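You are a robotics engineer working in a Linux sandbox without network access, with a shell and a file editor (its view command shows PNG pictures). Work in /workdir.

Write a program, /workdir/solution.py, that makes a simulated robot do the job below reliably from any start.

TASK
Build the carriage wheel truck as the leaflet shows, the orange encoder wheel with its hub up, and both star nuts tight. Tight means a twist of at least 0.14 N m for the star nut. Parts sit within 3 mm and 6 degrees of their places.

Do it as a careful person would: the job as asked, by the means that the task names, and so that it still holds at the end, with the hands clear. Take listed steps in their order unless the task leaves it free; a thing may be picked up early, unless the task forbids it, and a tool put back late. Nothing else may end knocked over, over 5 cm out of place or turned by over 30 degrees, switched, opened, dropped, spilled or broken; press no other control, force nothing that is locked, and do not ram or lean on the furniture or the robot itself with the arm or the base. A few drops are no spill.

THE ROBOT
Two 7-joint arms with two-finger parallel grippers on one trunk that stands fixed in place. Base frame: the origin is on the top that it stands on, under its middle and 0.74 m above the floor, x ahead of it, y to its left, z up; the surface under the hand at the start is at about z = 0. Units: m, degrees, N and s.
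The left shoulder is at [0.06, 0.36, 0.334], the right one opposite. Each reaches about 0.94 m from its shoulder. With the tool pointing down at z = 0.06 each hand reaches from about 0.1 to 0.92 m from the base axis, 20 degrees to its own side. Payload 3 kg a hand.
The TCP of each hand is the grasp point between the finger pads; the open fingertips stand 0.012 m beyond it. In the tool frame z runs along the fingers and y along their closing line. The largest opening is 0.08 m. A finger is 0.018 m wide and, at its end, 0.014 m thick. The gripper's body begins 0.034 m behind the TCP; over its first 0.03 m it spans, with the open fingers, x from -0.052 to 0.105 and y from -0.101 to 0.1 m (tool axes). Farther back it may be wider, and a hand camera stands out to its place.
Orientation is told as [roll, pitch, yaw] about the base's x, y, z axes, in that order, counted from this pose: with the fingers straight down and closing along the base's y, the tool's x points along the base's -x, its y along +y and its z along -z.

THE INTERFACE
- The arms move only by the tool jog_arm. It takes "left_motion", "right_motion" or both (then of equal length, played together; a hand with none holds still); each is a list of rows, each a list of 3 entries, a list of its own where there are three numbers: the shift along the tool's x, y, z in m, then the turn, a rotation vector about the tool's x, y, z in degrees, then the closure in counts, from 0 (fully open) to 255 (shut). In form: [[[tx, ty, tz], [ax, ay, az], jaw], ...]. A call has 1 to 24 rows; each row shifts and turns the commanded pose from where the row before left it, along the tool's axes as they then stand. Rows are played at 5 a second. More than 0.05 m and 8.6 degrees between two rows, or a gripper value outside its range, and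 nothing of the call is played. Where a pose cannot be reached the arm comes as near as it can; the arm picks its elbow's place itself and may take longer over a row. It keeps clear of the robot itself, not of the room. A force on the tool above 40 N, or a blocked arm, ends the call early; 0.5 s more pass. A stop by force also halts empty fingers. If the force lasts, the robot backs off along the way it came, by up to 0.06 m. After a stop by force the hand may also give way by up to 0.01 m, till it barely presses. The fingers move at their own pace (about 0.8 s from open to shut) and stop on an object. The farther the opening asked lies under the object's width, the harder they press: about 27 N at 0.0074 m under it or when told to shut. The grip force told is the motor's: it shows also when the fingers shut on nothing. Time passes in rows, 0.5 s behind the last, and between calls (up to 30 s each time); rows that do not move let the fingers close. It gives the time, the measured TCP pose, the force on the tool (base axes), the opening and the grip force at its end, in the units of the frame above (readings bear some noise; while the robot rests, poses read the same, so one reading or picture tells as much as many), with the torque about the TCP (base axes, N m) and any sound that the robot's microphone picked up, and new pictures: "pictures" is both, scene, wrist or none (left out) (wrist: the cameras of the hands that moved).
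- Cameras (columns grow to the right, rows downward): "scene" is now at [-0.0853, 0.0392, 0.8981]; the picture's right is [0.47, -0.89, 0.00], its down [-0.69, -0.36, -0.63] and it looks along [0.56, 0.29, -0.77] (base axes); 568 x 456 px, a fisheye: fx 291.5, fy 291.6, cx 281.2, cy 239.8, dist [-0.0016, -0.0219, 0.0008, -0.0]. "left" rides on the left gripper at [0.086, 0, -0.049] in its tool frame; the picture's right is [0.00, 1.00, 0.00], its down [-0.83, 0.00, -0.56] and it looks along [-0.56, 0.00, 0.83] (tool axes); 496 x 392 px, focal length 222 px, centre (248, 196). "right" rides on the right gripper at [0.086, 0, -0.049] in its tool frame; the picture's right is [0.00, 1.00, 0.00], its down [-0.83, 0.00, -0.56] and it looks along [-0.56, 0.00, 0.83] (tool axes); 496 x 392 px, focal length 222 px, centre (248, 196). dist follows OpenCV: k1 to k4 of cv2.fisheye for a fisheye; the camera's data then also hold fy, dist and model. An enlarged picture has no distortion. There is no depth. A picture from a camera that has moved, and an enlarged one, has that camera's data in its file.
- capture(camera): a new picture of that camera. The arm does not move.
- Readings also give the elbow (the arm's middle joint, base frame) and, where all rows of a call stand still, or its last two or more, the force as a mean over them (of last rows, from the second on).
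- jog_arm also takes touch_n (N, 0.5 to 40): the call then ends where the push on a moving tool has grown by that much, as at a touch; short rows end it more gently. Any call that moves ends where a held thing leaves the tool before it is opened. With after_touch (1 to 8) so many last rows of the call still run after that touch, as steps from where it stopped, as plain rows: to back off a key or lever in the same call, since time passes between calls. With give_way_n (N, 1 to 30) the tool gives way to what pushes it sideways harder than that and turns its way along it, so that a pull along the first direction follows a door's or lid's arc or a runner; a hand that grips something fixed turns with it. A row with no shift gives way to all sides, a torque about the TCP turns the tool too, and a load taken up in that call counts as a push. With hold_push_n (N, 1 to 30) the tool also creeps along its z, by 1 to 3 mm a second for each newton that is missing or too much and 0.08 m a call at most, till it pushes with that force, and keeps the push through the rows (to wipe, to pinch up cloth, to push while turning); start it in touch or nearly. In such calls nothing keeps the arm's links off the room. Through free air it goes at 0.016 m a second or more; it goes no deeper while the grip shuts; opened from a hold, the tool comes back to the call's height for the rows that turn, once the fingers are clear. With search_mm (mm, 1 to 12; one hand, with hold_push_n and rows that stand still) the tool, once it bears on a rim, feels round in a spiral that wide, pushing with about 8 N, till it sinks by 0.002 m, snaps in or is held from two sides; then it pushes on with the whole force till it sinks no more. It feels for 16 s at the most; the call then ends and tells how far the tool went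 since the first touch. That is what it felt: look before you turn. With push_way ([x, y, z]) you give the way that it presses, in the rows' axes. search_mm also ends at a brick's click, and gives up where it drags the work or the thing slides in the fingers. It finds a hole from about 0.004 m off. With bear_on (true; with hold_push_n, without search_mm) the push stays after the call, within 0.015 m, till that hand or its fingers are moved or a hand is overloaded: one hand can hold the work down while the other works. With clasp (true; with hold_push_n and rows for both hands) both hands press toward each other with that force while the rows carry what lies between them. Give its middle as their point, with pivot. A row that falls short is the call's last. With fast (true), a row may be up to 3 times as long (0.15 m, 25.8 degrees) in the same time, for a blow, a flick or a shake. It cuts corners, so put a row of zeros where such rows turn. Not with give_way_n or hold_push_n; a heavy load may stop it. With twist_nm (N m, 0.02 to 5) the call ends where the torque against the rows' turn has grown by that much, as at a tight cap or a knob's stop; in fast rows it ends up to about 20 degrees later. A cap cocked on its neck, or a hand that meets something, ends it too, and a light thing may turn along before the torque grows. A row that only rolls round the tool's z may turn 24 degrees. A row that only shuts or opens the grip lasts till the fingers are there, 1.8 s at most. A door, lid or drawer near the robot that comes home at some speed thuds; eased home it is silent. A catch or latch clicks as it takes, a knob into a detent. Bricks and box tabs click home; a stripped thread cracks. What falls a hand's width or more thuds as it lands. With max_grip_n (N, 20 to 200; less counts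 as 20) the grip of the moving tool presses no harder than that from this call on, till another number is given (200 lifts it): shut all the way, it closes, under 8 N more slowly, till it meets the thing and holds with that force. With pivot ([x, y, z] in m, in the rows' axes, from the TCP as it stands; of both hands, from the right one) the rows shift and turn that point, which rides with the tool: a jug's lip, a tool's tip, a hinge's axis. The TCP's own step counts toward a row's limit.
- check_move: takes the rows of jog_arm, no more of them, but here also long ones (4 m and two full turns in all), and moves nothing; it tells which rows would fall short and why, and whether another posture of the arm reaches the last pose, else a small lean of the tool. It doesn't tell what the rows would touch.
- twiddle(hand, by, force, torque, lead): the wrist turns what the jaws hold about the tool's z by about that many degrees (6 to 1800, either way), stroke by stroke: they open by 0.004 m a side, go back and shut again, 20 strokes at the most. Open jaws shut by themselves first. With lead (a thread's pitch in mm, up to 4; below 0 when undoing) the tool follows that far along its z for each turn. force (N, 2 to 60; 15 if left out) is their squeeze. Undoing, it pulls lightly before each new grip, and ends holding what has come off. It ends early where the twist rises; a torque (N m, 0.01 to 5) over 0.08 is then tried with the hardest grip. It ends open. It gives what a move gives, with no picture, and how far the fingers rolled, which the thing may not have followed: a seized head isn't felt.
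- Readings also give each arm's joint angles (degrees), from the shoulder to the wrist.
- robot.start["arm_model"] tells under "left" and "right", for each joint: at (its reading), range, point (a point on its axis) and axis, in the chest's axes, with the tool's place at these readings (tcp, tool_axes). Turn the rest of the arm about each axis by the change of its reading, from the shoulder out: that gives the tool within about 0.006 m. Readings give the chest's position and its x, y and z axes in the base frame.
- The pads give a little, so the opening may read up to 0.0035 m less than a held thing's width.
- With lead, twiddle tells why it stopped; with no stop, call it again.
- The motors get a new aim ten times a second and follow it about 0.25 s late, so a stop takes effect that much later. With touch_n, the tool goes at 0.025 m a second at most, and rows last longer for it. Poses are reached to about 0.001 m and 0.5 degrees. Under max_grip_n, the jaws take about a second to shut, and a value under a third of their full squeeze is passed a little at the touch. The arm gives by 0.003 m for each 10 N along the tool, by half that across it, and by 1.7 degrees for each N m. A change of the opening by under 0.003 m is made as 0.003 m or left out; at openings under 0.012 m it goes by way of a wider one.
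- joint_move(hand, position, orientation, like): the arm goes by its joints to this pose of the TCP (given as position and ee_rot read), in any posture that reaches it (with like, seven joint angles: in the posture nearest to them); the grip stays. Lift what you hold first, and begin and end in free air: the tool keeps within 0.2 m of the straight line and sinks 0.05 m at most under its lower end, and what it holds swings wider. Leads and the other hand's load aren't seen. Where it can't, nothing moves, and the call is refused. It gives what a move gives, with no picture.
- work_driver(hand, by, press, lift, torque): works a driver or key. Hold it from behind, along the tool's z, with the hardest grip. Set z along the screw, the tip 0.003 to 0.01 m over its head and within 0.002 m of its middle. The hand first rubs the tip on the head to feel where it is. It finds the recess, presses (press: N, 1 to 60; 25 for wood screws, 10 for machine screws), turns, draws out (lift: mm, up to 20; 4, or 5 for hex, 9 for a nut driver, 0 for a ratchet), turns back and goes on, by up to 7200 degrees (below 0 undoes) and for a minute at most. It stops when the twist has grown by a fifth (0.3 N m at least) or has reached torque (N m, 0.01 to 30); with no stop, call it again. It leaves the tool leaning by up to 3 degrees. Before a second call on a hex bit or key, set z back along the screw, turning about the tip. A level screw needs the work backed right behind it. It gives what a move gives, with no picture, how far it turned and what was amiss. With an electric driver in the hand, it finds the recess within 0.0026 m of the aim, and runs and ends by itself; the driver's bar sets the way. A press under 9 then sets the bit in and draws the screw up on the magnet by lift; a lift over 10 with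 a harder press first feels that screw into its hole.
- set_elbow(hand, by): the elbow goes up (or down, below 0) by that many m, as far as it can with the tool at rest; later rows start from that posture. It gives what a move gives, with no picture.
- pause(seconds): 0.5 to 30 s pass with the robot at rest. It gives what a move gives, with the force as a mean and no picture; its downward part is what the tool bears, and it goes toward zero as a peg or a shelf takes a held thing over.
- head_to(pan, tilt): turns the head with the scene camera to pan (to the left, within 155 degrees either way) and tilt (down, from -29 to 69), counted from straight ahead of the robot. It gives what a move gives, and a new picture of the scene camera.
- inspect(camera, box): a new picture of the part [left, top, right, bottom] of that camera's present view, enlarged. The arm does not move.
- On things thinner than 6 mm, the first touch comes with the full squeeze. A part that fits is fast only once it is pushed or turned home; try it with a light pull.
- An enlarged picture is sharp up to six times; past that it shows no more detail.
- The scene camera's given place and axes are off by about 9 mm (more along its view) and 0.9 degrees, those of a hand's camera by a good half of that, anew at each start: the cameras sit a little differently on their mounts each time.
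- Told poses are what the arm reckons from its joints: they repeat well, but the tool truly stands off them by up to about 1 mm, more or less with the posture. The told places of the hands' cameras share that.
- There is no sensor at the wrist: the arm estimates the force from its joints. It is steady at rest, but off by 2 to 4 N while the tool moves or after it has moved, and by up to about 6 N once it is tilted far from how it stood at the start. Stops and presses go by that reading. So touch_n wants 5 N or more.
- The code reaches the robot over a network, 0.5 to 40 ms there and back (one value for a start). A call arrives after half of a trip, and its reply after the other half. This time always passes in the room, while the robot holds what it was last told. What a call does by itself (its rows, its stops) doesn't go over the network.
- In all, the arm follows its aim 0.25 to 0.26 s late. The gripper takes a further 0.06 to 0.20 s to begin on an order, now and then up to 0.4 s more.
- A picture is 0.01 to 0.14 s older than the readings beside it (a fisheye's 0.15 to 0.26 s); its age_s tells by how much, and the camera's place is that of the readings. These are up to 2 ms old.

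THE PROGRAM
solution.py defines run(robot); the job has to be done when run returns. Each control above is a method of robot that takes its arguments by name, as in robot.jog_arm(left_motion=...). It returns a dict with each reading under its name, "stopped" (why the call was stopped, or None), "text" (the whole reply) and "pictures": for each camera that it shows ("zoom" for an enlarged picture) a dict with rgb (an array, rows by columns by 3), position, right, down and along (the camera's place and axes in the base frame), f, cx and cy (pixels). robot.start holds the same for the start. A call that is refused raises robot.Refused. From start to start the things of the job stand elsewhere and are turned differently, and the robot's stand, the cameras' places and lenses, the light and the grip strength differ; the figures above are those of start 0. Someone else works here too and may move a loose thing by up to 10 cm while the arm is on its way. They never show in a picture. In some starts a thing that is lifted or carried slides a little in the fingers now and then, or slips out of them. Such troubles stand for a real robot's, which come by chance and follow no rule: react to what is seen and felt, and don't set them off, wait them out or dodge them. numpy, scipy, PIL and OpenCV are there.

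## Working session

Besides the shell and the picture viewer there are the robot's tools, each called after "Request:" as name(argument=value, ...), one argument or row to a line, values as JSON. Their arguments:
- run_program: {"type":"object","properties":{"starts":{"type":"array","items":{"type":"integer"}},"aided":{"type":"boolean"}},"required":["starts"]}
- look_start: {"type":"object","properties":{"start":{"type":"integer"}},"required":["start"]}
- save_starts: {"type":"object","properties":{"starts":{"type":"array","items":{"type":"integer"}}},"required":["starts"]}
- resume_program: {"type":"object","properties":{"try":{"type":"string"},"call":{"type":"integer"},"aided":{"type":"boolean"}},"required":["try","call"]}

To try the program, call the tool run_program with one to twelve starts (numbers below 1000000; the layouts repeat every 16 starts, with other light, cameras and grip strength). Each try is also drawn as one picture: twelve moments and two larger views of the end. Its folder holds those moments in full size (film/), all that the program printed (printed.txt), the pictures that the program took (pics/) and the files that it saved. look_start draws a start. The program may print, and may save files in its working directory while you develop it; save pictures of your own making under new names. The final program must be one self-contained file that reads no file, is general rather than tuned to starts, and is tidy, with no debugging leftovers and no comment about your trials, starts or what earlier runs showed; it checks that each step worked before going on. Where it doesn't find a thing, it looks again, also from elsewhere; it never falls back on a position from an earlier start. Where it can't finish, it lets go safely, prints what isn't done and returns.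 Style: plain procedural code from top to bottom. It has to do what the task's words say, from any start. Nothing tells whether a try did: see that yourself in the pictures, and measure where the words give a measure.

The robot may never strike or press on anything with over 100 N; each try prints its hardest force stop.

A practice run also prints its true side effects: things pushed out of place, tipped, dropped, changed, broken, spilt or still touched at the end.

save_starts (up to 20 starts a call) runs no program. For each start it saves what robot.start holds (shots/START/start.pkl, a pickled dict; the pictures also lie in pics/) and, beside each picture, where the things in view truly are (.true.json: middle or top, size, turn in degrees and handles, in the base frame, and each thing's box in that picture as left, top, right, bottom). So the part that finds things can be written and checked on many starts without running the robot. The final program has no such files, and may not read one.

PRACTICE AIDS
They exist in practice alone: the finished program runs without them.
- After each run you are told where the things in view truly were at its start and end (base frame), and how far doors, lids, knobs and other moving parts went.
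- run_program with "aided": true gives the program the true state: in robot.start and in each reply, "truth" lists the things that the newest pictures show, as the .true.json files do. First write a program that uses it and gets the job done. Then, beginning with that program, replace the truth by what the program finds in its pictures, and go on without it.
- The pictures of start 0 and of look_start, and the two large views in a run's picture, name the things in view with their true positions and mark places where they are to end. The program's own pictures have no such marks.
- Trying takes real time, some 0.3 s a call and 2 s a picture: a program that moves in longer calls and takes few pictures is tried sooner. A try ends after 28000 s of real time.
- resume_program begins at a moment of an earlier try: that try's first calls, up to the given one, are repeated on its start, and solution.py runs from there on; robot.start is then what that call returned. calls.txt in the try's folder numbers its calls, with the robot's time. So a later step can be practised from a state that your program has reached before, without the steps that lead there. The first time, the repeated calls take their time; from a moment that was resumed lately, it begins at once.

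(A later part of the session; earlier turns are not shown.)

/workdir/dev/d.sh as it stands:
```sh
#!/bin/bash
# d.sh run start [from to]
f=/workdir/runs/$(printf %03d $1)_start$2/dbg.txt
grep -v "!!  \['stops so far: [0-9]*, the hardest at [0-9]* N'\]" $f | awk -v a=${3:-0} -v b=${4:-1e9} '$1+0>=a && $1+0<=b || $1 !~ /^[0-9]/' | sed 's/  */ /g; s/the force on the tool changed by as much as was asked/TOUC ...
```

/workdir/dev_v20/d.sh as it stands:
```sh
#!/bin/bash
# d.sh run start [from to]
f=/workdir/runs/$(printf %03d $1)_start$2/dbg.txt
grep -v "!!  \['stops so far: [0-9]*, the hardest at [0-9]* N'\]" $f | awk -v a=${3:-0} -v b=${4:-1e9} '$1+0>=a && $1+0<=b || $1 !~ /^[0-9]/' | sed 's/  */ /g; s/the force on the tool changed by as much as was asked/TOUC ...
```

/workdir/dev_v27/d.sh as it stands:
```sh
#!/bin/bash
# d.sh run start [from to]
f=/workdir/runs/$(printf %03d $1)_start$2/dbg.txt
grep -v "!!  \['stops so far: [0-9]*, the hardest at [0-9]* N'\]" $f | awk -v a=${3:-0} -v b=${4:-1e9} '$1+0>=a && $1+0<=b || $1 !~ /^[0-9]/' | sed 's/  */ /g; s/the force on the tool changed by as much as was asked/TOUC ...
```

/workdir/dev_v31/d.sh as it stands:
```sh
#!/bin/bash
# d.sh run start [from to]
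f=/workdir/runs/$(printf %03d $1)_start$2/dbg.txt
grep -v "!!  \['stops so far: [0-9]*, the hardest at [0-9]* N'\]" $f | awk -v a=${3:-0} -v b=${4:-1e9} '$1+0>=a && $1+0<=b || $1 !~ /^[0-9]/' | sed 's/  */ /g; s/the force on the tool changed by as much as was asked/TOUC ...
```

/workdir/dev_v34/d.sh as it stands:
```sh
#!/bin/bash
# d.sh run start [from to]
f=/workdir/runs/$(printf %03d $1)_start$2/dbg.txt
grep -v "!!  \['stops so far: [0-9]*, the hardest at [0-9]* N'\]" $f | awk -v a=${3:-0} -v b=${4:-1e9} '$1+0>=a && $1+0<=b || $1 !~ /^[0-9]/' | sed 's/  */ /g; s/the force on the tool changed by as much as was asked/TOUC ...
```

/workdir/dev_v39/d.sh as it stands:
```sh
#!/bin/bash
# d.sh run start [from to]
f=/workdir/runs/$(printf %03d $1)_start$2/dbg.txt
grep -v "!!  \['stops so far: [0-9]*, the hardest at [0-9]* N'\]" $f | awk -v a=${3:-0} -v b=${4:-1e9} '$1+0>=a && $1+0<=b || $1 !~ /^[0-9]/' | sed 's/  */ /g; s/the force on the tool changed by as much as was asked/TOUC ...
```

```bash
cd /workdir/dev; W=240 ./d.sh 58 182 750 800; echo; W=260 ./d.sh 58 191 340 440; echo;  W=260 ./d.sh 58 192 335 375; python3 t_v.py 2>&1 | tail -3; cat t_v.py
```

```text
 762.9 #695 aim [-0.11 0.29 0.31]
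 762.9 #696 star 42.5 [-1.9 -1.31 0.68] v124 sh 0.78
 779.8 #706 aim [0.09 0.69 0.85]
 779.8 #707 >>> Trouble: the nut is not seen in the middle of the fingers.
 779.8 #707 recover
 782.3 #711 fill ('nut', -1)
 782.3 #711 tighten ('nut', -1)
 788.5 #714 goto right [360.2 -71.3 135.0 y-0.2 l0.0] of 56 checks 61 elbows [[-1, 36, 65], [12, -29, 65]]
 789.5 #716 plate right [297.75 -73.08 0.02] 88.58 v126 sh 0.65 0.65
 789.5 #717 seat nut 0.05 v127 sh 0.73
 795.2 #719 goto right [295.8 -153.1 79.0 y-27.3 l0.0] of 129 checks 62 elbows [[-1, 36, 65], [14, -43, 64]]
 798.7 #723 aim [-0.27 -0.05 0.63]

 341.3 #344 part True spacer [428.74 -48.05 0.09] -1.0 v74 sh 0.97
 341.3 #344 aim [-0.04 -0.05 0.61]
 345.6 #348 held True [ 0.63 0.04 12.75] lean -0.0 skew -0.00 w 0.016 v75 sh 1.00
 347.2 #351 put_on right ('spacer', 1)
 347.2 #351 thread_on right ('spacer', 1)
 348.8 #353 !! ['heard: thud', 'row 6 (right hand): the held thing left the tool; the commanded pose is now the measured one'] [('[366.1 82.8 120.5 y50.3 l-0.1]', 0.0, [1.1, -1.1, -0.3])]
 349.8 #354 >>> Trouble: the spacer has slipped out of the fingers.
 349.8 #354 recover
 351.9 #357 fill ('spacer', 1)
 351.9 #357 find_lost ('spacer', 1)
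 351.9 #357 look_down right
 353.7 #359 goto right [366.2 82.9 220.0 y85.3 l15.0] of 84 checks 50 elbows [[4, 32, 66], [16, -24, 62]]
 354.7 #362 stock 77 enc(285,-78)1.4 nut(396,338)2.8 nut(397,362)1.1 spa(387,47)2.4 bar(402,87)4.4
 354.7 #362 pick ('spacer', 1)
 354.7 #362 study ('spacer', '')
 357.6 #364 goto right [387.2 46.9 150.0 y81.2 l0.0] of 84 checks 51 elbows [[4, 32, 66], [17, -26, 63]]
 358.6 #366 fits spacer [387.2 46.9 0. ] v78 0.46 0.65 0.65 0.66 0.54 [(array([387., 50., 9.]), array([-0.17, 0.99, -0. ]))]
 358.6 #366 studied spacer [386.57 47.3 7.04] up [ 0.01 -0.01 1. ] True v78 0.46 0.65 0.65 0.66 0.54
 358.6 #366 look_about
 358.6 #366 >>> Trouble: no spacer was found in reach.
 358.6 #366 recover
 361.9 #368 fill ('spacer', 1)
 361.9 #368 pick ('spacer', 1)
 361.9 #368 survey
 368.1 #378 stock 78 enc(285,-80)1.7 nut(387,337)2.8 nut(130,-87)2.1 spa(388,50)3.2 bar(400,90)2.4
 368.1 #378 look_about
 368.1 #378 study ('spacer', '')
 379.1 #381 goto left [388.0 50.0 150.0 y-73.4 l0.0] of 84 checks 54 elbows [[14, 31, 65], [-3, -38, 65]]
 380.1 #383 fits spacer [388. 50. 0.] v79 0.44 0.84 0.84 0.84 0.44 [(array([388., 42., 9.]), array([ 0.5 , -0.87, -0. ]))]
 380.1 #383 studied spacer [386.84 46.23 9.1 ] up [-0. 0. 1.] True v79 0.44 0.84 0.84 0.84 0.44
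 393.9 #390 goto right [343.5 166.5 135.0 y3.3 l0.0] of 58 checks 56 elbows [[4, 32, 66], [20, -20, 58]]
 394.9 #392 plate right [295.57 162.78 0.09] 93.31 v80 sh 0.69 0.69
 399.3 #394 goto right [386.8 46.3 23.1 y141.2 l0.2] of 38 checks 57 elbows [[4, 32, 66], [22, -29, 61]]
 400.3 #396 stock 81 enc(282,-84)1.7 spa(384,47)2.7 bar(402,88)4.6
 400.3 #397 part True spacer [384.38 47.63 5.69] 0.0 v82 sh 0.56
 400.3 #397 look_about
 400.3 #397 >>> Trouble: no spacer was found in reach.
 400.3 #397 recover
 402.3 #399 fill ('spacer', 1)
 402.3 #399 pick ('spacer', 1)
 402.3 #399 survey
 410.3 #409 stock 82 enc(284,-79)1.7 nut(388,336)2.8 nut(130,-86)2.1 spa(388,49)3.2 bar(400,90)2.4
 410.3 #409 look_about
 410.3 #409 study ('spacer', '')
 421.0 #412 goto left [388.0 49.0 150.0 y-43.5 l0.0] of 84 checks 60 elbows [[16, 33, 64], [3, -33, 66]]
 422.0 #414 fits spacer [388. 49. 0.] v83 0.54 0.86 0.87 0.87 0.90 [(array([389., 44., 9.]), array([ 0.86, -0.52, -0. ]))]
 422.0 #414 studied spacer [386.68 46.2 8.77] up [-0. 0. 1.] True v83 0.54 0.86 0.87 0.87 0.90
 436.8 #421 goto right [343.4 166.3 135.0 y3.3 l0.0] of 58 checks 62 elbows [[4, 31, 66], [26, -24, 56]]
 437.8 #423 plate right [295.21 162.95 0.14] 93.35 v84 sh 0.69 0.69
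 439.2 #425 goto right [386.6 46.2 22.8 y21.2 l-0.1] of 41 checks 63 elbows [[4, 31, 66], [25, -31, 60]]

 338.3 #358 part True encoder [ 281.75 -367.66 0.29] -0.2 v72 sh 0.99
 352.2 #374 aim [ 0.69 -1.14 0.58]
 352.9 #375 !! ["right hand out of reach, approached as far as the arm can: row 1 (row 1: the arm would meet the robot's body; short by 0.004 m and 0.0 degrees)"] [('[291.5 -368.8 61.6 y-0.1 l14.8]', 0.0272, [0.4, -0.3, 0.9])]
 352.9 #375 >>> Trouble: the fingers did not get round the encoder.
 352.9 #375 recover
 354.9 #379 fill ('encoder', 0)
 354.9 #379 pick ('encoder', 0)
 354.9 #379 look_about
 367.6 #386 goto left [367.6 95.5 135.0 y1.8 l0.0] of 57 checks 42 elbows [[12, 31, 65], [-11, -54, 55]]
 368.7 #388 plate left [317.67 87.2 0.88] 92.11 v73 sh 0.76 0.76
 372.1 #390 goto left [281.7 -367.7 25.3 y-103.1 l0.0] of 42 checks 43 elbows [[22, 9, 43], [-11, -54, 55]]
 373.1 #392 stock 74 enc(284,-366)1.7
 373.1 #393 part True encoder [ 282.6 -367.75 0.23] -0.0 v75 sh 0.99
 373.1 #393 look_about
    ~~~~~~~~~~~^^^^^^^^^^^^^^^^^
cv2.error: OpenCV(4.12.0) /io/opencv/modules/imgcodecs/src/loadsave.cpp:1146: error: (-215:Assertion failed) !_img.empty() in function 'imwrite'

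exec(open('ov.py').read())
import sys
ims=[];C={}
for a in sys.argv[1:]:
    r,s,i=map(int,a.split(':'))
    if (r,s) not in C: C[r,s]=load(r,s)
    ims.append(C[r,s][i]['rgb'])
grid(ims,4,400)
```

```bash
cd /workdir/dev; W=200 ./d.sh 58 191 439 475; W=200 ./d.sh 58 182 690 830 | grep -v " aim "; python3 t_v.py 58:191:78 58:191:79 58:191:82 58:191:83 58:182:123 58:182:124 58:182:125 58:182:127
```

```text
 439.2 #425 goto right [386.6 46.2 22.8 y21.2 l-0.1] of 41 checks 63 elbows [[4, 31, 66], [25, -31, 60]]
 440.2 #427 stock 85 spa(390,47)3.3 bar(402,87)3.0
 440.2 #428 part True spacer [386.43 45.82 9.1 ] 0.0 v86 sh 0.82
 443.2 #432 part True spacer [386.48 46.18 9.35] 0.0 v87 sh 0.85
 446.6 #436 aim [0.19 0.3 0.76]
 451.1 #440 held True [-0.15 -0. 13.04] lean 1.5 skew -0.00 w 0.0172 v88 sh 0.86
 452.7 #443 put_on right ('spacer', 1)
 452.7 #443 thread_on right ('spacer', 1)
 456.0 #445 goto right [290.5 243.0 58.2 y99.1 l1.5] of 21 checks 65 elbows [[4, 31, 66], [29, -19, 49]]
 457.0 #447 held True [-0.09 -0.01 13.04] lean 0.9 skew -0.01 w 0.0172 v89 sh 0.98
 458.7 #450 held True [ 0.09 -0.01 12.93] lean 0.5 skew -0.01 w 0.0172 v90 sh 0.98
 458.7 #451 stays True [ 0.23 -0.03 0.27] v91 sh 0.70
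 462.2 #455 aim [-0.05 0.18 0.84]
 464.8 #456 lowered [290.8 243.2 82.5 y99.1 l0.9] to 82.7
 465.8 #458 held True [ 0.25 -0.01 12.84] lean 0.2 skew -0.01 w 0.0172 v92 sh 0.98
 467.7 #459 lowered [291.0 243.0 58.1 y99.1 l0.9] to 58.2
 467.7 #459 let_go right
 472.6 #464 goto right [343.0 166.5 135.0 y3.4 l0.0] of 58 checks 67 elbows [[4, 31, 66], [26, -24, 56]]
 473.7 #466 plate right [295.47 162.4 0.19] 93.30 v93 sh 0.67 0.67
 473.7 #467 seat spacer -0.95 v94 sh 0.73
 473.7 #467 fill ('encoder', 0)
 473.7 #467 pick ('encoder', 0)
 473.7 #467 look_about
 698.1 #654 star 41.7 [-0.6 -1.13 0.55] v120 sh 0.83
 714.9 #665 star 15.4 [-0.57 -1.3 0.53] v121 sh 0.86
 729.4 #674 star 41.7 [-1.43 -1.37 0.46] v122 sh 0.82
 746.5 #685 star 16.9 [-1.5 -1.13 0.69] v123 sh 0.77
 762.9 #696 star 42.5 [-1.9 -1.31 0.68] v124 sh 0.78
 779.8 #707 >>> Trouble: the nut is not seen in the middle of the fingers.
 779.8 #707 recover
 782.3 #711 fill ('nut', -1)
 782.3 #711 tighten ('nut', -1)
 788.5 #714 goto right [360.2 -71.3 135.0 y-0.2 l0.0] of 56 checks 61 elbows [[-1, 36, 65], [12, -29, 65]]
 789.5 #716 plate right [297.75 -73.08 0.02] 88.58 v126 sh 0.65 0.65
 789.5 #717 seat nut 0.05 v127 sh 0.73
 795.2 #719 goto right [295.8 -153.1 79.0 y-27.3 l0.0] of 129 checks 62 elbows [[-1, 36, 65], [14, -43, 64]]
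 801.3 #726 star 24.0 [-0.25 -0.05 0.38] v128 sh 0.82
 813.7 #733 star 24.1 [-0.28 -0.11 0.41] v129 sh 0.85
 818.3 #737 goto right [358.0 -73.9 135.0 y-1.4 l0.0] of 56 checks 64 elbows [[-1, 36, 65], [12, -30, 65]]
 819.4 #739 plate right [297.42 -73.28 -0.07] 88.56 v130 sh 0.60 0.60
 819.4 #740 seat nut 0.34 v131 sh 0.64
 819.4 #740 fill ('nut', 1)
 819.4 #740 pick ('nut', 1)
 819.4 #740 look_about
 824.0 #743 goto right [325.1 -393.9 18.9 y22.7 l15.0] of 71 checks 65 elbows [[0, 36, 65], [6, -52, 62]]
 825.0 #745 stock 132 nut(324,-403)1.7
 825.0 #746 part True nut [ 324.53 -398.65 -0.08] 45.3 v133 sh 0.81
 828.9 #750 part True nut [ 324.53 -398.52 -0.51] 45.3 v134 sh 0.79
```

View /workdir/pics/m.png

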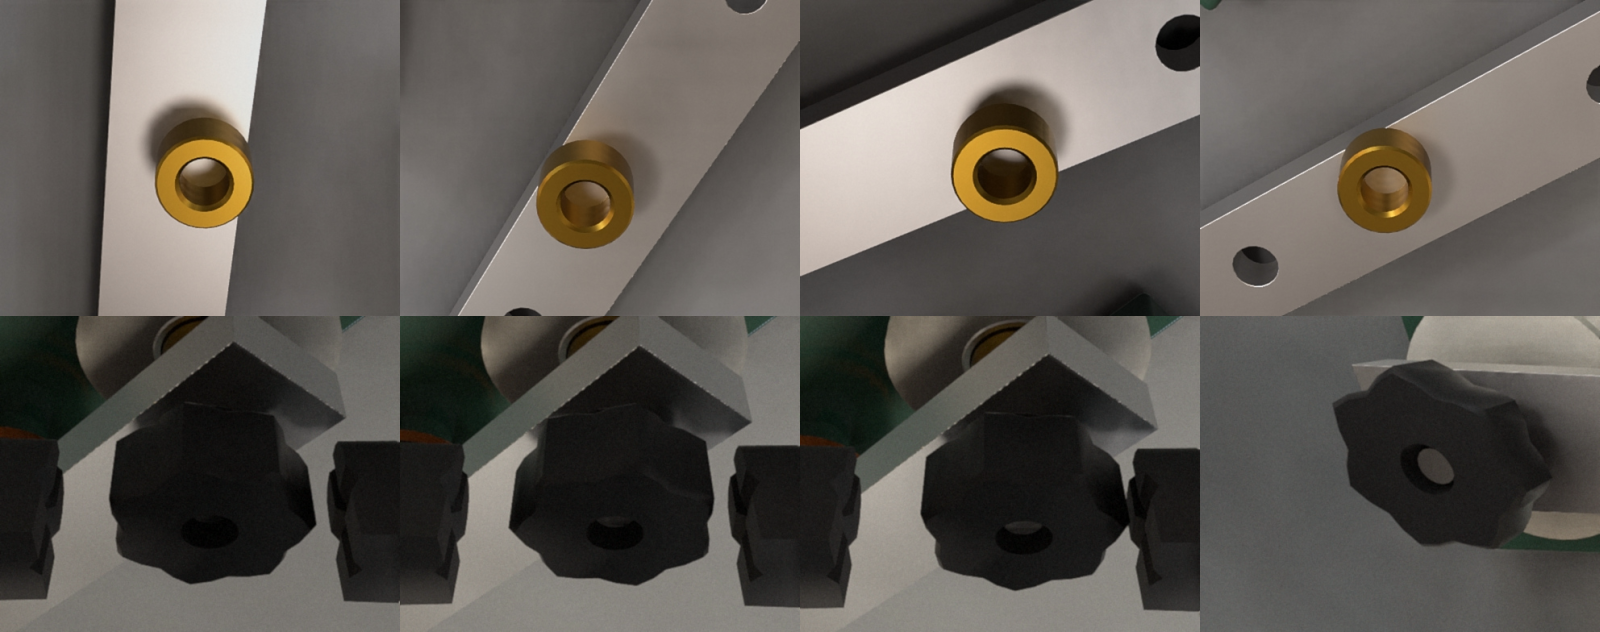

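Request:
run_program(
  starts=[5001,5002,5003,5004,5005,5006,5007,5008,5009,5010,5011,5012],
)

```text
start 5001: the program ran to its end; ended at 1059 s after 855 calls; force stops 0; side effects: none; picture: runs/059_start5001/film.png
truly, at the start (base frame, m): truck plate middle [0.293, -0.056, 0.038], turned -87.0 degrees; brass spacer middle [0.191, 0.25, 0.005], turned 83.0 degrees; grooved wheel middle [0.4, -0.189, 0.009], turned 63.0 degrees; brass spacer middle [0.358, -0.303, 0.005], turned -142.0 degrees; grooved wheel middle [0.279, -0.496, 0.009], turned 156.0 degrees; encoder wheel middle [0.322, -0.231, 0.013], turned -11.0 degrees; keeper bar middle [0.423, -0.035, 0.005], turned -81.0 degrees; star nut middle [0.331, 0.298, 0.008], turned 11.0 degrees; star nut middle [0.298, -0.325, 0.008], turned 99.0 degrees; leaflet middle [0.614, -0.065, 0.133], turned -75.0 degrees
truly, at the end (base frame, m): truck plate middle [0.291, -0.056, 0.038], turned -88.0 degrees; grooved wheel middle [0.294, -0.136, 0.033], turned 109.0 degrees; grooved wheel middle [0.288, 0.023, 0.033], turned -129.0 degrees; keeper bar middle [0.291, -0.055, 0.057], turned -88.0 degrees; star nut middle [0.294, -0.136, 0.071], turned 3.0 degrees; star nut middle [0.288, 0.024, 0.071], turned 114.0 degrees
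1059 The truck is built and both star nuts are tight.
real 1142 cpu 56 pics 156 checks 71 calls 855 elbow 0.43

start 5002: the program ran to its end; ended at 979 s after 834 calls; force stops 0; side effects: none; picture: runs/059_start5002/film.png
truly, at the start (base frame, m): truck plate middle [0.341, 0.097, 0.038], turned -7.0 degrees; grooved wheel middle [0.416, 0.275, 0.009], turned -35.0 degrees; grooved wheel middle [0.224, -0.278, 0.009], turned -158.0 degrees; encoder wheel middle [0.106, 0.077, 0.013], turned -75.0 degrees; keeper bar middle [0.423, -0.078, 0.005], turned 75.0 degrees; star nut middle [0.346, 0.347, 0.008], turned -166.0 degrees; star nut middle [0.532, -0.121, 0.008], turned -126.0 degrees; leaflet middle [0.66, 0.209, 0.133], turned -92.0 degrees
truly, at the end (base frame, m): truck plate middle [0.341, 0.097, 0.038], turned -7.0 degrees; grooved wheel middle [0.421, 0.088, 0.033], turned -59.0 degrees; grooved wheel middle [0.262, 0.107, 0.033], turned -134.0 degrees; encoder wheel middle [0.342, 0.097, 0.039], turned -177.0 degrees; keeper bar middle [0.342, 0.096, 0.057], turned -7.0 degrees; star nut middle [0.262, 0.107, 0.071], turned -139.0 degrees; star nut middle [0.421, 0.087, 0.071], turned 168.0 degrees
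979 The truck is built and both star nuts are tight.
real 1069 cpu 45 pics 152 checks 65 calls 834 elbow 0.36

start 5003: the program ran to its end; ended at 1273 s after 1055 calls; force stops 0; side effects: none; picture: runs/059_start5003/film.png
truly, at the start (base frame, m): truck plate middle [0.258, 0.038, 0.038], turned -94.0 degrees; brass spacer middle [0.366, -0.039, 0.005], turned 44.0 degrees; grooved wheel middle [0.113, 0.213, 0.009], turned 134.0 degrees; brass spacer middle [0.493, 0.041, 0.005], turned -111.0 degrees; brass spacer middle [0.553, -0.241, 0.005], turned 118.0 degrees; grooved wheel middle [0.35, -0.243, 0.009], turned 60.0 degrees; encoder wheel middle [0.156, -0.09, 0.013], turned 41.0 degrees; keeper bar middle [0.434, 0.096, 0.005], turned 100.0 degrees; star nut middle [0.211, 0.208, 0.008], turned 91.0 degrees; star nut middle [0.439, -0.055, 0.008], turned 11.0 degrees; leaflet middle [0.648, 0.014, 0.133], turned -94.0 degrees
truly, at the end (base frame, m): truck plate middle [0.258, 0.037, 0.038], turned -94.0 degrees; grooved wheel middle [0.265, 0.117, 0.033], turned -51.0 degrees; brass spacer middle [0.265, 0.117, 0.047], turned 167.0 degrees; grooved wheel middle [0.251, -0.043, 0.033], turned 63.0 degrees; keeper bar middle [0.259, 0.037, 0.057], turned 85.0 degrees; star nut middle [0.252, -0.042, 0.071], turned 89.0 degrees; star nut middle [0.265, 0.117, 0.071], turned -23.0 degrees
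282 Trouble: the spacer has slipped out of the fingers.
327 Trouble: the spacer has slipped out of the fingers.
439 Trouble: no spacer was found in reach.
459 Trouble: no spacer was found in reach.
1273 The truck is built and both star nuts are tight.
real 1282 cpu 84 pics 188 checks 117 calls 1055 elbow 0.39

start 5004: the program ran to its end; ended at 1038 s after 854 calls; force stops 0; side effects: none; picture: runs/059_start5004/film.png
truly, at the start (base frame, m): truck plate middle [0.339, 0.179, 0.038], turned -90.0 degrees; grooved wheel middle [0.321, -0.02, 0.009], turned -20.0 degrees; grooved wheel middle [0.373, -0.174, 0.009], turned 130.0 degrees; encoder wheel middle [0.265, -0.296, 0.013], turned 74.0 degrees; keeper bar middle [0.464, 0.173, 0.005], turned -94.0 degrees; star nut middle [0.382, 0.381, 0.008], turned -13.0 degrees; star nut middle [0.194, -0.137, 0.008], turned 176.0 degrees; leaflet middle [0.645, 0.145, 0.133], turned -92.0 degrees
truly, at the end (base frame, m): truck plate middle [0.337, 0.178, 0.038], turned -90.0 degrees; grooved wheel middle [0.337, 0.099, 0.033], turned -23.0 degrees; grooved wheel middle [0.338, 0.258, 0.033], turned 167.0 degrees; keeper bar middle [0.337, 0.178, 0.057], turned 90.0 degrees; star nut middle [0.336, 0.098, 0.071], turned -120.0 degrees; star nut middle [0.338, 0.258, 0.071], turned -172.0 degrees
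729 Trouble: no nut was found in reach.
1038 The truck is built and both star nuts are tight.
real 1136 cpu 55 pics 155 checks 73 calls 854 elbow 0.38

start 5005: the program ran to its end; ended at 1017 s after 849 calls; force stops 0; side effects: none; picture: runs/059_start5005/film.png
truly, at the start (base frame, m): truck plate middle [0.27, -0.023, 0.038], turned -88.0 degrees; grooved wheel middle [0.387, 0.122, 0.009], turned -180.0 degrees; brass spacer middle [0.428, -0.195, 0.005], turned -180.0 degrees; grooved wheel middle [0.154, 0.019, 0.009], turned -131.0 degrees; encoder wheel middle [0.398, -0.259, 0.013], turned -172.0 degrees; keeper bar middle [0.412, -0.064, 0.005], turned -77.0 degrees; star nut middle [0.307, 0.352, 0.008], turned 7.0 degrees; star nut middle [0.357, -0.42, 0.008], turned 146.0 degrees; leaflet middle [0.64, -0.038, 0.133], turned -90.0 degrees
truly, at the end (base frame, m): truck plate middle [0.268, -0.023, 0.038], turned -89.0 degrees; grooved wheel middle [0.27, -0.103, 0.033], turned 172.0 degrees; brass spacer middle [0.271, -0.103, 0.047], turned 16.0 degrees; grooved wheel middle [0.267, 0.056, 0.033], turned -82.0 degrees; encoder wheel middle [0.268, -0.023, 0.039], turned -131.0 degrees; keeper bar middle [0.268, -0.022, 0.057], turned -89.0 degrees; star nut middle [0.266, 0.057, 0.071], turned -1.0 degrees; star nut middle [0.27, -0.103, 0.071], turned -136.0 degrees
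1017 The truck is built and both star nuts are tight.
real 1154 cpu 46 pics 150 checks 66 calls 849 elbow 0.38

start 5006: the program ran to its end; ended at 1154 s after 945 calls; force stops 0; side effects: none; picture: runs/059_start5006/film.png
truly, at the start (base frame, m): truck plate middle [0.201, 0.013, 0.038], turned 18.0 degrees; grooved wheel middle [0.362, 0.205, 0.009], turned -164.0 degrees; grooved wheel middle [0.124, -0.146, 0.009], turned 127.0 degrees; encoder wheel middle [0.22, -0.125, 0.013], turned 105.0 degrees; keeper bar middle [0.315, -0.219, 0.005], turned -114.0 degrees; star nut middle [0.3, 0.382, 0.008], turned 114.0 degrees; star nut middle [0.462, -0.194, 0.008], turned 175.0 degrees; leaflet middle [0.639, 0.105, 0.133], turned -96.0 degrees
truly, at the end (base frame, m): truck plate middle [0.201, 0.013, 0.038], turned 18.0 degrees; grooved wheel middle [0.125, -0.012, 0.033], turned 70.0 degrees; grooved wheel middle [0.276, 0.038, 0.033], turned -177.0 degrees; encoder wheel middle [0.2, 0.013, 0.039], turned 108.0 degrees; keeper bar middle [0.2, 0.013, 0.057], turned -162.0 degrees; star nut middle [0.277, 0.038, 0.071], turned -47.0 degrees; star nut middle [0.125, -0.012, 0.071], turned 102.0 degrees
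49 Trouble: the plate could not be measured.
1154 The truck is built and both star nuts are tight.
real 1177 cpu 58 pics 169 checks 77 calls 945 elbow 0.43

start 5007: the program ran to its end; ended at 1016 s after 862 calls; force stops 0; side effects: none; picture: runs/059_start5007/film.png
truly, at the start (base frame, m): truck plate middle [0.295, 0.163, 0.038], turned -86.0 degrees; brass spacer middle [0.389, 0.278, 0.005], turned 10.0 degrees; grooved wheel middle [0.128, 0.076, 0.009], turned 109.0 degrees; grooved wheel middle [0.421, -0.241, 0.009], turned -76.0 degrees; encoder wheel middle [0.283, -0.084, 0.013], turned 116.0 degrees; keeper bar middle [0.403, 0.089, 0.005], turned -104.0 degrees; star nut middle [0.395, 0.345, 0.008], turned -48.0 degrees; star nut middle [0.124, -0.094, 0.008], turned 54.0 degrees; leaflet middle [0.609, 0.081, 0.133], turned -94.0 degrees
truly, at the end (base frame, m): truck plate middle [0.295, 0.163, 0.038], turned -87.0 degrees; grooved wheel middle [0.29, 0.243, 0.033], turned 128.0 degrees; grooved wheel middle [0.3, 0.084, 0.033], turned -37.0 degrees; encoder wheel middle [0.295, 0.163, 0.039], turned 130.0 degrees; keeper bar middle [0.295, 0.163, 0.057], turned -86.0 degrees; star nut middle [0.299, 0.083, 0.071], turned 179.0 degrees; star nut middle [0.29, 0.243, 0.071], turned 9.0 degrees
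1016 The truck is built and both star nuts are tight.
real 1104 cpu 58 pics 157 checks 67 calls 862 elbow 0.44

start 5008: the program ran to its end; ended at 1044 s after 881 calls; force stops 0; side effects: none; picture: runs/059_start5008/film.png
truly, at the start (base frame, m): truck plate middle [0.318, 0.087, 0.038], turned -88.0 degrees; grooved wheel middle [0.435, 0.226, 0.009], turned 141.0 degrees; brass spacer middle [0.501, -0.175, 0.005], turned -76.0 degrees; grooved wheel middle [0.3, -0.136, 0.009], turned -40.0 degrees; encoder wheel middle [0.282, -0.368, 0.013], turned 124.0 degrees; keeper bar middle [0.446, -0.015, 0.005], turned 113.0 degrees; star nut middle [0.193, 0.124, 0.008], turned 74.0 degrees; star nut middle [0.139, 0.008, 0.008], turned -166.0 degrees; leaflet middle [0.619, 0.202, 0.133], turned -89.0 degrees
truly, at the end (base frame, m): truck plate middle [0.317, 0.087, 0.038], turned -89.0 degrees; grooved wheel middle [0.319, 0.008, 0.033], turned 77.0 degrees; grooved wheel middle [0.315, 0.167, 0.033], turned -42.0 degrees; encoder wheel middle [0.316, 0.087, 0.039], turned 135.0 degrees; keeper bar middle [0.316, 0.087, 0.057], turned 91.0 degrees; star nut middle [0.315, 0.167, 0.071], turned 139.0 degrees; star nut middle [0.319, 0.007, 0.071], turned -113.0 degrees
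1044 The truck is built and both star nuts are tight.
real 1084 cpu 49 pics 156 checks 67 calls 881 elbow 0.36

start 5009: the program ran to its end; ended at 1096 s after 906 calls; force stops 0; side effects: none; picture: runs/059_start5009/film.png
truly, at the start (base frame, m): truck plate middle [0.259, -0.104, 0.038], turned 47.0 degrees; grooved wheel middle [0.168, 0.067, 0.009], turned -2.0 degrees; brass spacer middle [0.456, -0.137, 0.005], turned 37.0 degrees; brass spacer middle [0.415, -0.23, 0.005], turned 14.0 degrees; grooved wheel middle [0.352, -0.293, 0.009], turned 151.0 degrees; encoder wheel middle [0.301, -0.412, 0.013], turned -66.0 degrees; keeper bar middle [0.441, 0.01, 0.005], turned -101.0 degrees; star nut middle [0.352, 0.18, 0.008], turned 168.0 degrees; star nut middle [0.25, -0.334, 0.008], turned -177.0 degrees; leaflet middle [0.647, -0.066, 0.133], turned -89.0 degrees
truly, at the end (base frame, m): truck plate middle [0.259, -0.103, 0.038], turned 47.0 degrees; grooved wheel middle [0.205, -0.162, 0.033], turned -5.0 degrees; grooved wheel middle [0.312, -0.045, 0.033], turned 162.0 degrees; keeper bar middle [0.258, -0.104, 0.057], turned -132.0 degrees; star nut middle [0.205, -0.162, 0.071], turned 90.0 degrees; star nut middle [0.313, -0.044, 0.071], turned -176.0 degrees; eyelet bar middle [0.42, 0.85, 0.014], turned -96.0 degrees
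1096 The truck is built and both star nuts are tight.
real 1144 cpu 50 pics 161 checks 83 calls 906 elbow 0.44

start 5010: the program ran to its end; ended at 1065 s after 931 calls; force stops 0; side effects: none; picture: runs/059_start5010/film.png
truly, at the start (base frame, m): truck plate middle [0.281, 0.006, 0.038], turned -91.0 degrees; grooved wheel middle [0.188, 0.142, 0.009], turned 169.0 degrees; brass spacer middle [0.46, 0.106, 0.005], turned -50.0 degrees; grooved wheel middle [0.115, 0.038, 0.009], turned 149.0 degrees; encoder wheel middle [0.491, -0.345, 0.013], turned -157.0 degrees; keeper bar middle [0.373, -0.078, 0.005], turned 97.0 degrees; star nut middle [0.148, 0.209, 0.008], turned -163.0 degrees; star nut middle [0.264, -0.334, 0.008], turned -170.0 degrees; leaflet middle [0.626, 0.059, 0.133], turned -87.0 degrees
truly, at the end (base frame, m): truck plate middle [0.28, 0.005, 0.038], turned -92.0 degrees; grooved wheel middle [0.277, -0.074, 0.033], turned 131.0 degrees; grooved wheel middle [0.282, 0.085, 0.033], turned 118.0 degrees; keeper bar middle [0.279, 0.006, 0.057], turned 88.0 degrees; star nut middle [0.277, -0.075, 0.071], turned -55.0 degrees; star nut middle [0.283, 0.085, 0.071], turned -164.0 degrees
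1065 The truck is built and both star nuts are tight.
real 1148 cpu 53 pics 161 checks 92 calls 931 elbow 0.39

start 5011: the program ran to its end; ended at 1164 s after 1020 calls; force stops 0; side effects: none; picture: runs/059_start5011/film.png
truly, at the start (base frame, m): truck plate middle [0.175, 0.137, 0.038], turned -50.0 degrees; brass spacer middle [0.433, 0.075, 0.005], turned -69.0 degrees; grooved wheel middle [0.464, 0.422, 0.009], turned -115.0 degrees; grooved wheel middle [0.369, -0.142, 0.009], turned 156.0 degrees; encoder wheel middle [0.147, -0.185, 0.013], turned -91.0 degrees; keeper bar middle [0.438, 0.257, 0.005], turned -69.0 degrees; star nut middle [0.328, 0.126, 0.008], turned -162.0 degrees; star nut middle [0.23, -0.092, 0.008], turned 50.0 degrees; leaflet middle [0.646, 0.099, 0.133], turned -93.0 degrees
truly, at the end (base frame, m): truck plate middle [0.174, 0.136, 0.038], turned -50.0 degrees; grooved wheel middle [0.122, 0.197, 0.033], turned 167.0 degrees; grooved wheel middle [0.225, 0.075, 0.033], turned 180.0 degrees; encoder wheel middle [0.174, 0.136, 0.039], turned -169.0 degrees; keeper bar middle [0.174, 0.136, 0.057], turned -50.0 degrees; star nut middle [0.123, 0.197, 0.071], turned -177.0 degrees; star nut middle [0.225, 0.075, 0.071], turned 92.0 degrees
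102 Trouble: the stud is out of reach with this grip.
161 Trouble: the wheel is no longer there.
1164 The truck is built and both star nuts are tight.
real 1245 cpu 53 pics 176 checks 124 calls 1020 elbow 0.42

start 5012: the program ran to its end; ended at 1056 s after 926 calls; force stops 0; side effects: none; picture: runs/059_start5012/film.png
truly, at the start (base frame, m): truck plate middle [0.294, 0.107, 0.038], turned -92.0 degrees; grooved wheel middle [0.428, 0.263, 0.009], turned -57.0 degrees; grooved wheel middle [0.233, -0.112, 0.009], turned -14.0 degrees; encoder wheel middle [0.021, -0.228, 0.013], turned -81.0 degrees; keeper bar middle [0.342, -0.217, 0.005], turned -99.0 degrees; star nut middle [0.086, 0.138, 0.008], turned -134.0 degrees; star nut middle [0.139, -0.042, 0.008], turned -69.0 degrees; leaflet middle [0.555, -0.04, 0.133], turned -94.0 degrees
truly, at the end (base frame, m): truck plate middle [0.294, 0.107, 0.038], turned -92.0 degrees; grooved wheel middle [0.291, 0.027, 0.033], turned -108.0 degrees; grooved wheel middle [0.296, 0.187, 0.033], turned -69.0 degrees; encoder wheel middle [0.293, 0.107, 0.039], turned 84.0 degrees; keeper bar middle [0.293, 0.107, 0.057], turned -92.0 degrees; star nut middle [0.297, 0.187, 0.071], turned -153.0 degrees; star nut middle [0.291, 0.027, 0.071], turned -92.0 degrees
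144 Trouble: the wheel is no longer there.
1056 The truck is built and both star nuts are tight.
real 1108 cpu 56 pics 160 checks 134 calls 926 elbow 0.39
```

```bash
cd /workdir/dev; W=220 ./d.sh 59 5006 0 95; echo; W=220 ./d.sh 59 5003 326 500 | grep -v -E "goto|aim|plate (left|right)"; echo; W=200 ./d.sh 59 5004 720 760
```

```text
 11.9 #6 survey
 13.1 #13 stock -1 enc(232,-108)1.7 whe(374,223)4.2 whe(137,-131)3.8 nut(467,-173)3.0 nut(309,394)2.8 spa(446,24)3.2 spa(417,81)3.1 spa(372,92)3.1 spa(302,243)3.0 bar(324,-201)2.4
 13.1 #13 look_about
 23.4 #19 calibrated left [10.4 -4.35 -8.53] [ 0.56 -0.04 -0.04] v2 sh 
 26.3 #21 goto left [237.7 -29.8 135.0 y-71.6 l0.0] of 40 checks 1 elbows [[10, 28, 65], [-1, -36, 65]]
 27.3 #23 look_down left
 28.9 #25 goto left [213.5 29.0 220.0 y-95.1 l15.0] of 84 checks 2 elbows [[4, 35, 66], [-1, -36, 65]]
 30.0 #28 stock 5 enc(221,-124)1.6 whe(122,-154)1.9 nut(460,-188)2.9 nut(9,-55)1.1 nut(477,-206)1.1 spa(405,66)3.1 spa(435,9)3.0 spa(360,76)2.4
 33.2 #30 goto left [241.4 -41.0 135.0 y-71.6 l15.0] of 40 checks 3 elbows [[13, 25, 63], [-1, -36, 65]]
 34.2 #32 look_down left
 35.6 #34 goto left [213.5 29.0 220.0 y-65.1 l15.0] of 84 checks 4 elbows [[4, 35, 66], [-1, -36, 65]]
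 36.6 #37 stock 8 enc(221,-124)1.7 whe(365,210)3.6 whe(130,-152)1.0 nut(459,-187)2.8 nut(476,-204)1.3 nut(27,-50)1.0 spa(435,9)3.7 spa(405,66)3.4 spa(360,76)3.2 spa(290,227)3.2
 39.1 #39 goto left [237.7 -29.8 135.0 y-71.6 l0.0] of 40 checks 5 elbows [[10, 28, 65], [-1, -36, 65]]
 40.2 #41 look_down left
 42.6 #43 goto left [213.5 29.0 220.0 y-125.1 l15.0] of 84 checks 6 elbows [[3, 36, 66], [-1, -36, 65]]
 43.6 #46 stock 11 enc(219,-125)1.7 whe(121,-155)1.7 nut(460,-189)2.9 spa(407,65)2.9 spa(436,9)2.9 spa(362,76)2.8
 47.6 #48 goto left [243.5 -47.2 135.0 y-71.6 l30.0] of 40 checks 7 elbows [[15, 21, 61], [-1, -36, 65]]
 48.6 #50 >>> Trouble: the plate could not be measured.
 48.6 #50 recover
 49.8 #52 survey
 56.6 #62 stock 12 enc(232,-108)1.7 whe(374,223)4.2 whe(140,-130)3.8 nut(467,-173)3.0 nut(309,394)2.7 spa(446,24)3.2 spa(417,81)3.2 spa(302,243)3.0 spa(372,92)3.0 bar(324,-201)2.4
 56.6 #62 look_about
 67.7 #65 goto left [241.1 -41.1 135.0 y-71.6 l15.0] of 40 checks 10 elbows [[13, 25, 63], [-1, -36, 65]]
 68.8 #67 look_down left
 70.5 #69 goto left [213.2 28.9 220.0 y-35.2 l15.0] of 84 checks 11 elbows [[4, 35, 66], [-1, -36, 65]]
 71.5 #72 stock 15 enc(221,-126)1.8 whe(368,209)3.8 whe(125,-152)3.3 nut(459,-189)2.9 nut(476,-206)1.3 nut(46,-33)1.2 spa(360,76)3.2 spa(289,227)3.1 spa(434,9)2.9 spa(402,65)2.6
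 80.4 #75 goto left [189.0 87.7 135.0 y-251.6 l0.0] of 40 checks 12 elbows [[9, 39, 66], [-1, -36, 65]]
 82.3 #79 goto left [177.3 71.3 135.0 y-251.5 l0.0] of 44 checks 13 elbows [[9, 38, 66], [-1, -36, 65]]
 83.4 #81 plate left [201.44 12.56 0.24] 18.53 v17 sh 0.81 0.80
 83.4 #81 fill ('spacer', -1)
 83.4 #81 pick ('spacer', -1)
 83.4 #81 look_about
 94.9 #85 goto left [422.2 -7.4 14.0 y-30.4 l0.0] of 61 checks 14 elbows [[14, 21, 61], [-1, -36, 65]]

 326.0 #342 !! ['heard: thud', 'row 4 (right hand): the held thing left the tool; the commanded pose is now the measured one'] [('[473.9 -226.7 119.6 y184.7 l45.4]', 0.0, [1.1, 1.9, 0.0])]
 327.0 #343 >>> Trouble: the spacer has slipped out of the fingers.
 327.0 #343 recover
 329.2 #346 fill ('spacer', -1)
 329.2 #346 find_lost ('spacer', -1)
 329.2 #346 look_down right
 334.7 #351 stock 66 nut(441,-58)2.9 spa(503,-227)3.0 spa(484,52)2.9
 334.7 #351 pick ('spacer', -1)
 334.7 #351 study ('spacer', '')
 338.5 #355 fits spacer [ 503. -227.4 0. ] v67 0.19 0.22 0.29 0.35 1.00 [(array([ 502., -228., 9.]), array([-0.77, -0.64, -0. ]))]
 338.5 #355 studied spacer [ 499.86 -229.78 4.67] up [0.54 0.43 0.73] True v67 0.19 0.22 0.29 0.35 1.00
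 338.5 #355 study ('spacer', '')
 345.9 #360 fits spacer [484. 51.6 0. ] v68 0.16 0.21 0.23 0.21 0.36 [(array([484., 54., 9.]), array([ 0.98, 0.21, -0. ]))]
 345.9 #360 topple ('spacer', '')
 368.0 #372 look_down left
 371.9 #377 stock 70 nut(442,-50)2.7 spa(495,57)2.8 bar(431,96)4.0
 371.9 #377 studied spacer [484.11 53.87 0. ] up [0. 0. 1.] False v70 
 371.9 #377 study ('spacer', '')
 376.1 #381 fits spacer [495.11 56.87 0. ] v71 0.93 0.92 0.92 0.92 0.53 [(array([495., 57., 9.]), array([ 0.99, -0.17, -0. ]))]
 376.1 #381 studied spacer [495.6 56.22 -0.23] up [0. 0. 1.] False v71 0.93 0.92 0.92 0.92 0.53
 376.1 #381 look_about
 384.5 #390 stock 73 nut(440,-51)2.6 spa(494,56)3.2 bar(432,94)3.2
 384.5 #391 part True spacer [495.71 56.12 -0.26] 2.0 v74 sh 0.95
 387.7 #395 part True spacer [495.62 56.14 0.05] 2.0 v75 sh 0.96
 395.9 #403 held True [ 0.15 0.11 14.78] lean 0.3 skew -0.00 w 0.0168 v76 sh 0.98
 397.7 #406 put_on left ('spacer', -1)
 397.7 #406 thread_on left ('spacer', -1)
 401.8 #410 held True [-0.02 0.03 15.08] lean 0.1 skew -0.00 w 0.016 v77 sh 1.00
 403.6 #413 held True [-0.02 0.03 15.09] lean 0.1 skew -0.00 w 0.016 v78 sh 1.00
 403.6 #414 stays True [0.64 0.44 0.19] v79 sh 0.66
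 409.8 #419 !! ['row 10 (left hand): TOUCH'] [('[251.4 -42.6 89.7 y-94.5 l0.3]', 0.016, [-1.5, 2.8, 1.7])]
 411.3 #420 !! ['row 5 (left hand): TOUCH'] [('[251.4 -42.5 89.5 y-94.5 l0.3]', 0.016, [-1.4, 2.9, 0.5])]
 411.3 #420 lowered [251.4 -42.5 89.5 y-94.5 l0.3] to 85.4
 412.4 #422 held True [-0.05 0.02 15.11] lean -0.1 skew -0.00 w 0.016 v80 sh 1.00
 414.6 #425 held True [-0.02 0.03 15.09] lean -0.1 skew -0.00 w 0.016 v81 sh 1.00
 416.4 #428 held True [-0.01 0.03 15.08] lean -0.1 skew -0.00 w 0.016 v82 sh 1.00
 416.4 #429 stays True [0.89 0.35 0.34] v83 sh 0.66
 429.8 #442 lowered [251.0 -41.1 84.7 y-95.0 l-0.2] to 84.0
 430.8 #444 held True [-0. 0.04 15.08] lean -0.2 skew 0.00 w 0.016 v84 sh 1.00
 432.8 #445 lowered [251.4 -40.9 61.0 y-95.0 l-0.2] to 60.6
 432.8 #445 let_go left
 438.9 #453 seat spacer -0.73 v86 sh 0.75
 438.9 #453 fill ('spacer', 1)
 438.9 #453 pick ('spacer', 1)
 438.9 #453 look_about
 438.9 #453 >>> Trouble: no spacer was found in reach.
 438.9 #453 recover
 440.5 #455 fill ('spacer', 1)
 440.5 #455 pick ('spacer', 1)
 440.5 #455 survey
 446.8 #465 stock 86 enc(157,-89)1.6 nut(434,-53)3.0 nut(206,202)2.6 spa(503,-224)3.2 bar(431,97)2.4
 446.8 #465 look_about
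 446.8 #465 study ('spacer', '')
 459.0 #470 fits spacer [ 503. -224. 0.] v87 0.23 0.20 0.19 0.26 1.00 [(array([ 502., -228., 9.]), array([0.74, 0.67, 0. ]))]
 459.0 #470 studied spacer [ 499.86 -230.64 5.77] up [0.49 0.58 0.65] True v87 0.23 0.20 0.19 0.26 1.00
 459.0 #470 >>> Trouble: no spacer was found in reach.
 459.0 #470 recover
 461.3 #472 fill ('spacer', 1)
 461.3 #472 pick ('spacer', 1)
 461.3 #472 survey
 467.9 #482 stock 87 enc(157,-89)1.6 nut(434,-54)3.0 nut(206,202)2.6 spa(503,-224)3.2 bar(431,97)2.4
 467.9 #482 look_about
 467.9 #482 study ('spacer', '')
 480.0 #487 fits spacer [ 503. -224. 0.] v88 0.19 0.21 0.30 0.33 0.33 [(array([ 503., -228., 9.]), array([-0.78, -0.63, -0. ]))]
 480.0 #487 topple ('spacer', '')

 725.5 #642 aim [0.31 0.6 0.7 ]
 725.5 #643 star 20.7 [-0.42 0.22 0.17] v121 sh 0.83
 727.8 #647 goto left [389.8 176.9 135.0 y-0.3 l0.0] of 48 checks 59 elbows [[7, 27, 65], [-2, -37, 65]]
 728.8 #649 plate left [337.07 178.76 0.41] 89.38 v122 sh 0.49 0.49
 728.8 #650 seat nut 0.09 v123 sh 0.70
 728.8 #650 fill ('nut', 1)
 728.8 #650 pick ('nut', 1)
 728.8 #650 look_about
 728.8 #650 >>> Trouble: no nut was found in reach.
 728.8 #650 recover
 731.6 #652 fill ('nut', 1)
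 731.6 #652 pick ('nut', 1)
 731.6 #652 survey
 738.1 #662 stock 123 nut(189,-134)2.4
 738.1 #662 look_about
 749.2 #666 goto left [403.6 176.9 135.0 y-0.6 l15.0] of 48 checks 62 elbows [[15, 34, 65], [-2, -37, 65]]
 750.3 #668 plate left [336.85 178.88 0.5 ] 89.30 v124 sh 0.53 0.53
 754.0 #670 goto left [189.0 -134.0 17.0 y-105.4 l0.0] of 83 checks 63 elbows [[24, 25, 58], [-2, -37, 65]]
 755.0 #672 stock 125 nut(198,-133)2.0
 755.0 #673 part True nut [ 193.8 -136.7 -0.12] 9.5 v126 sh 0.86
 758.4 #677 part True nut [ 193.56 -136.89 -0.23] 9.3 v127 sh 0.86
 758.4 #677 aim [ 0.24 -0.01 0.43]
```

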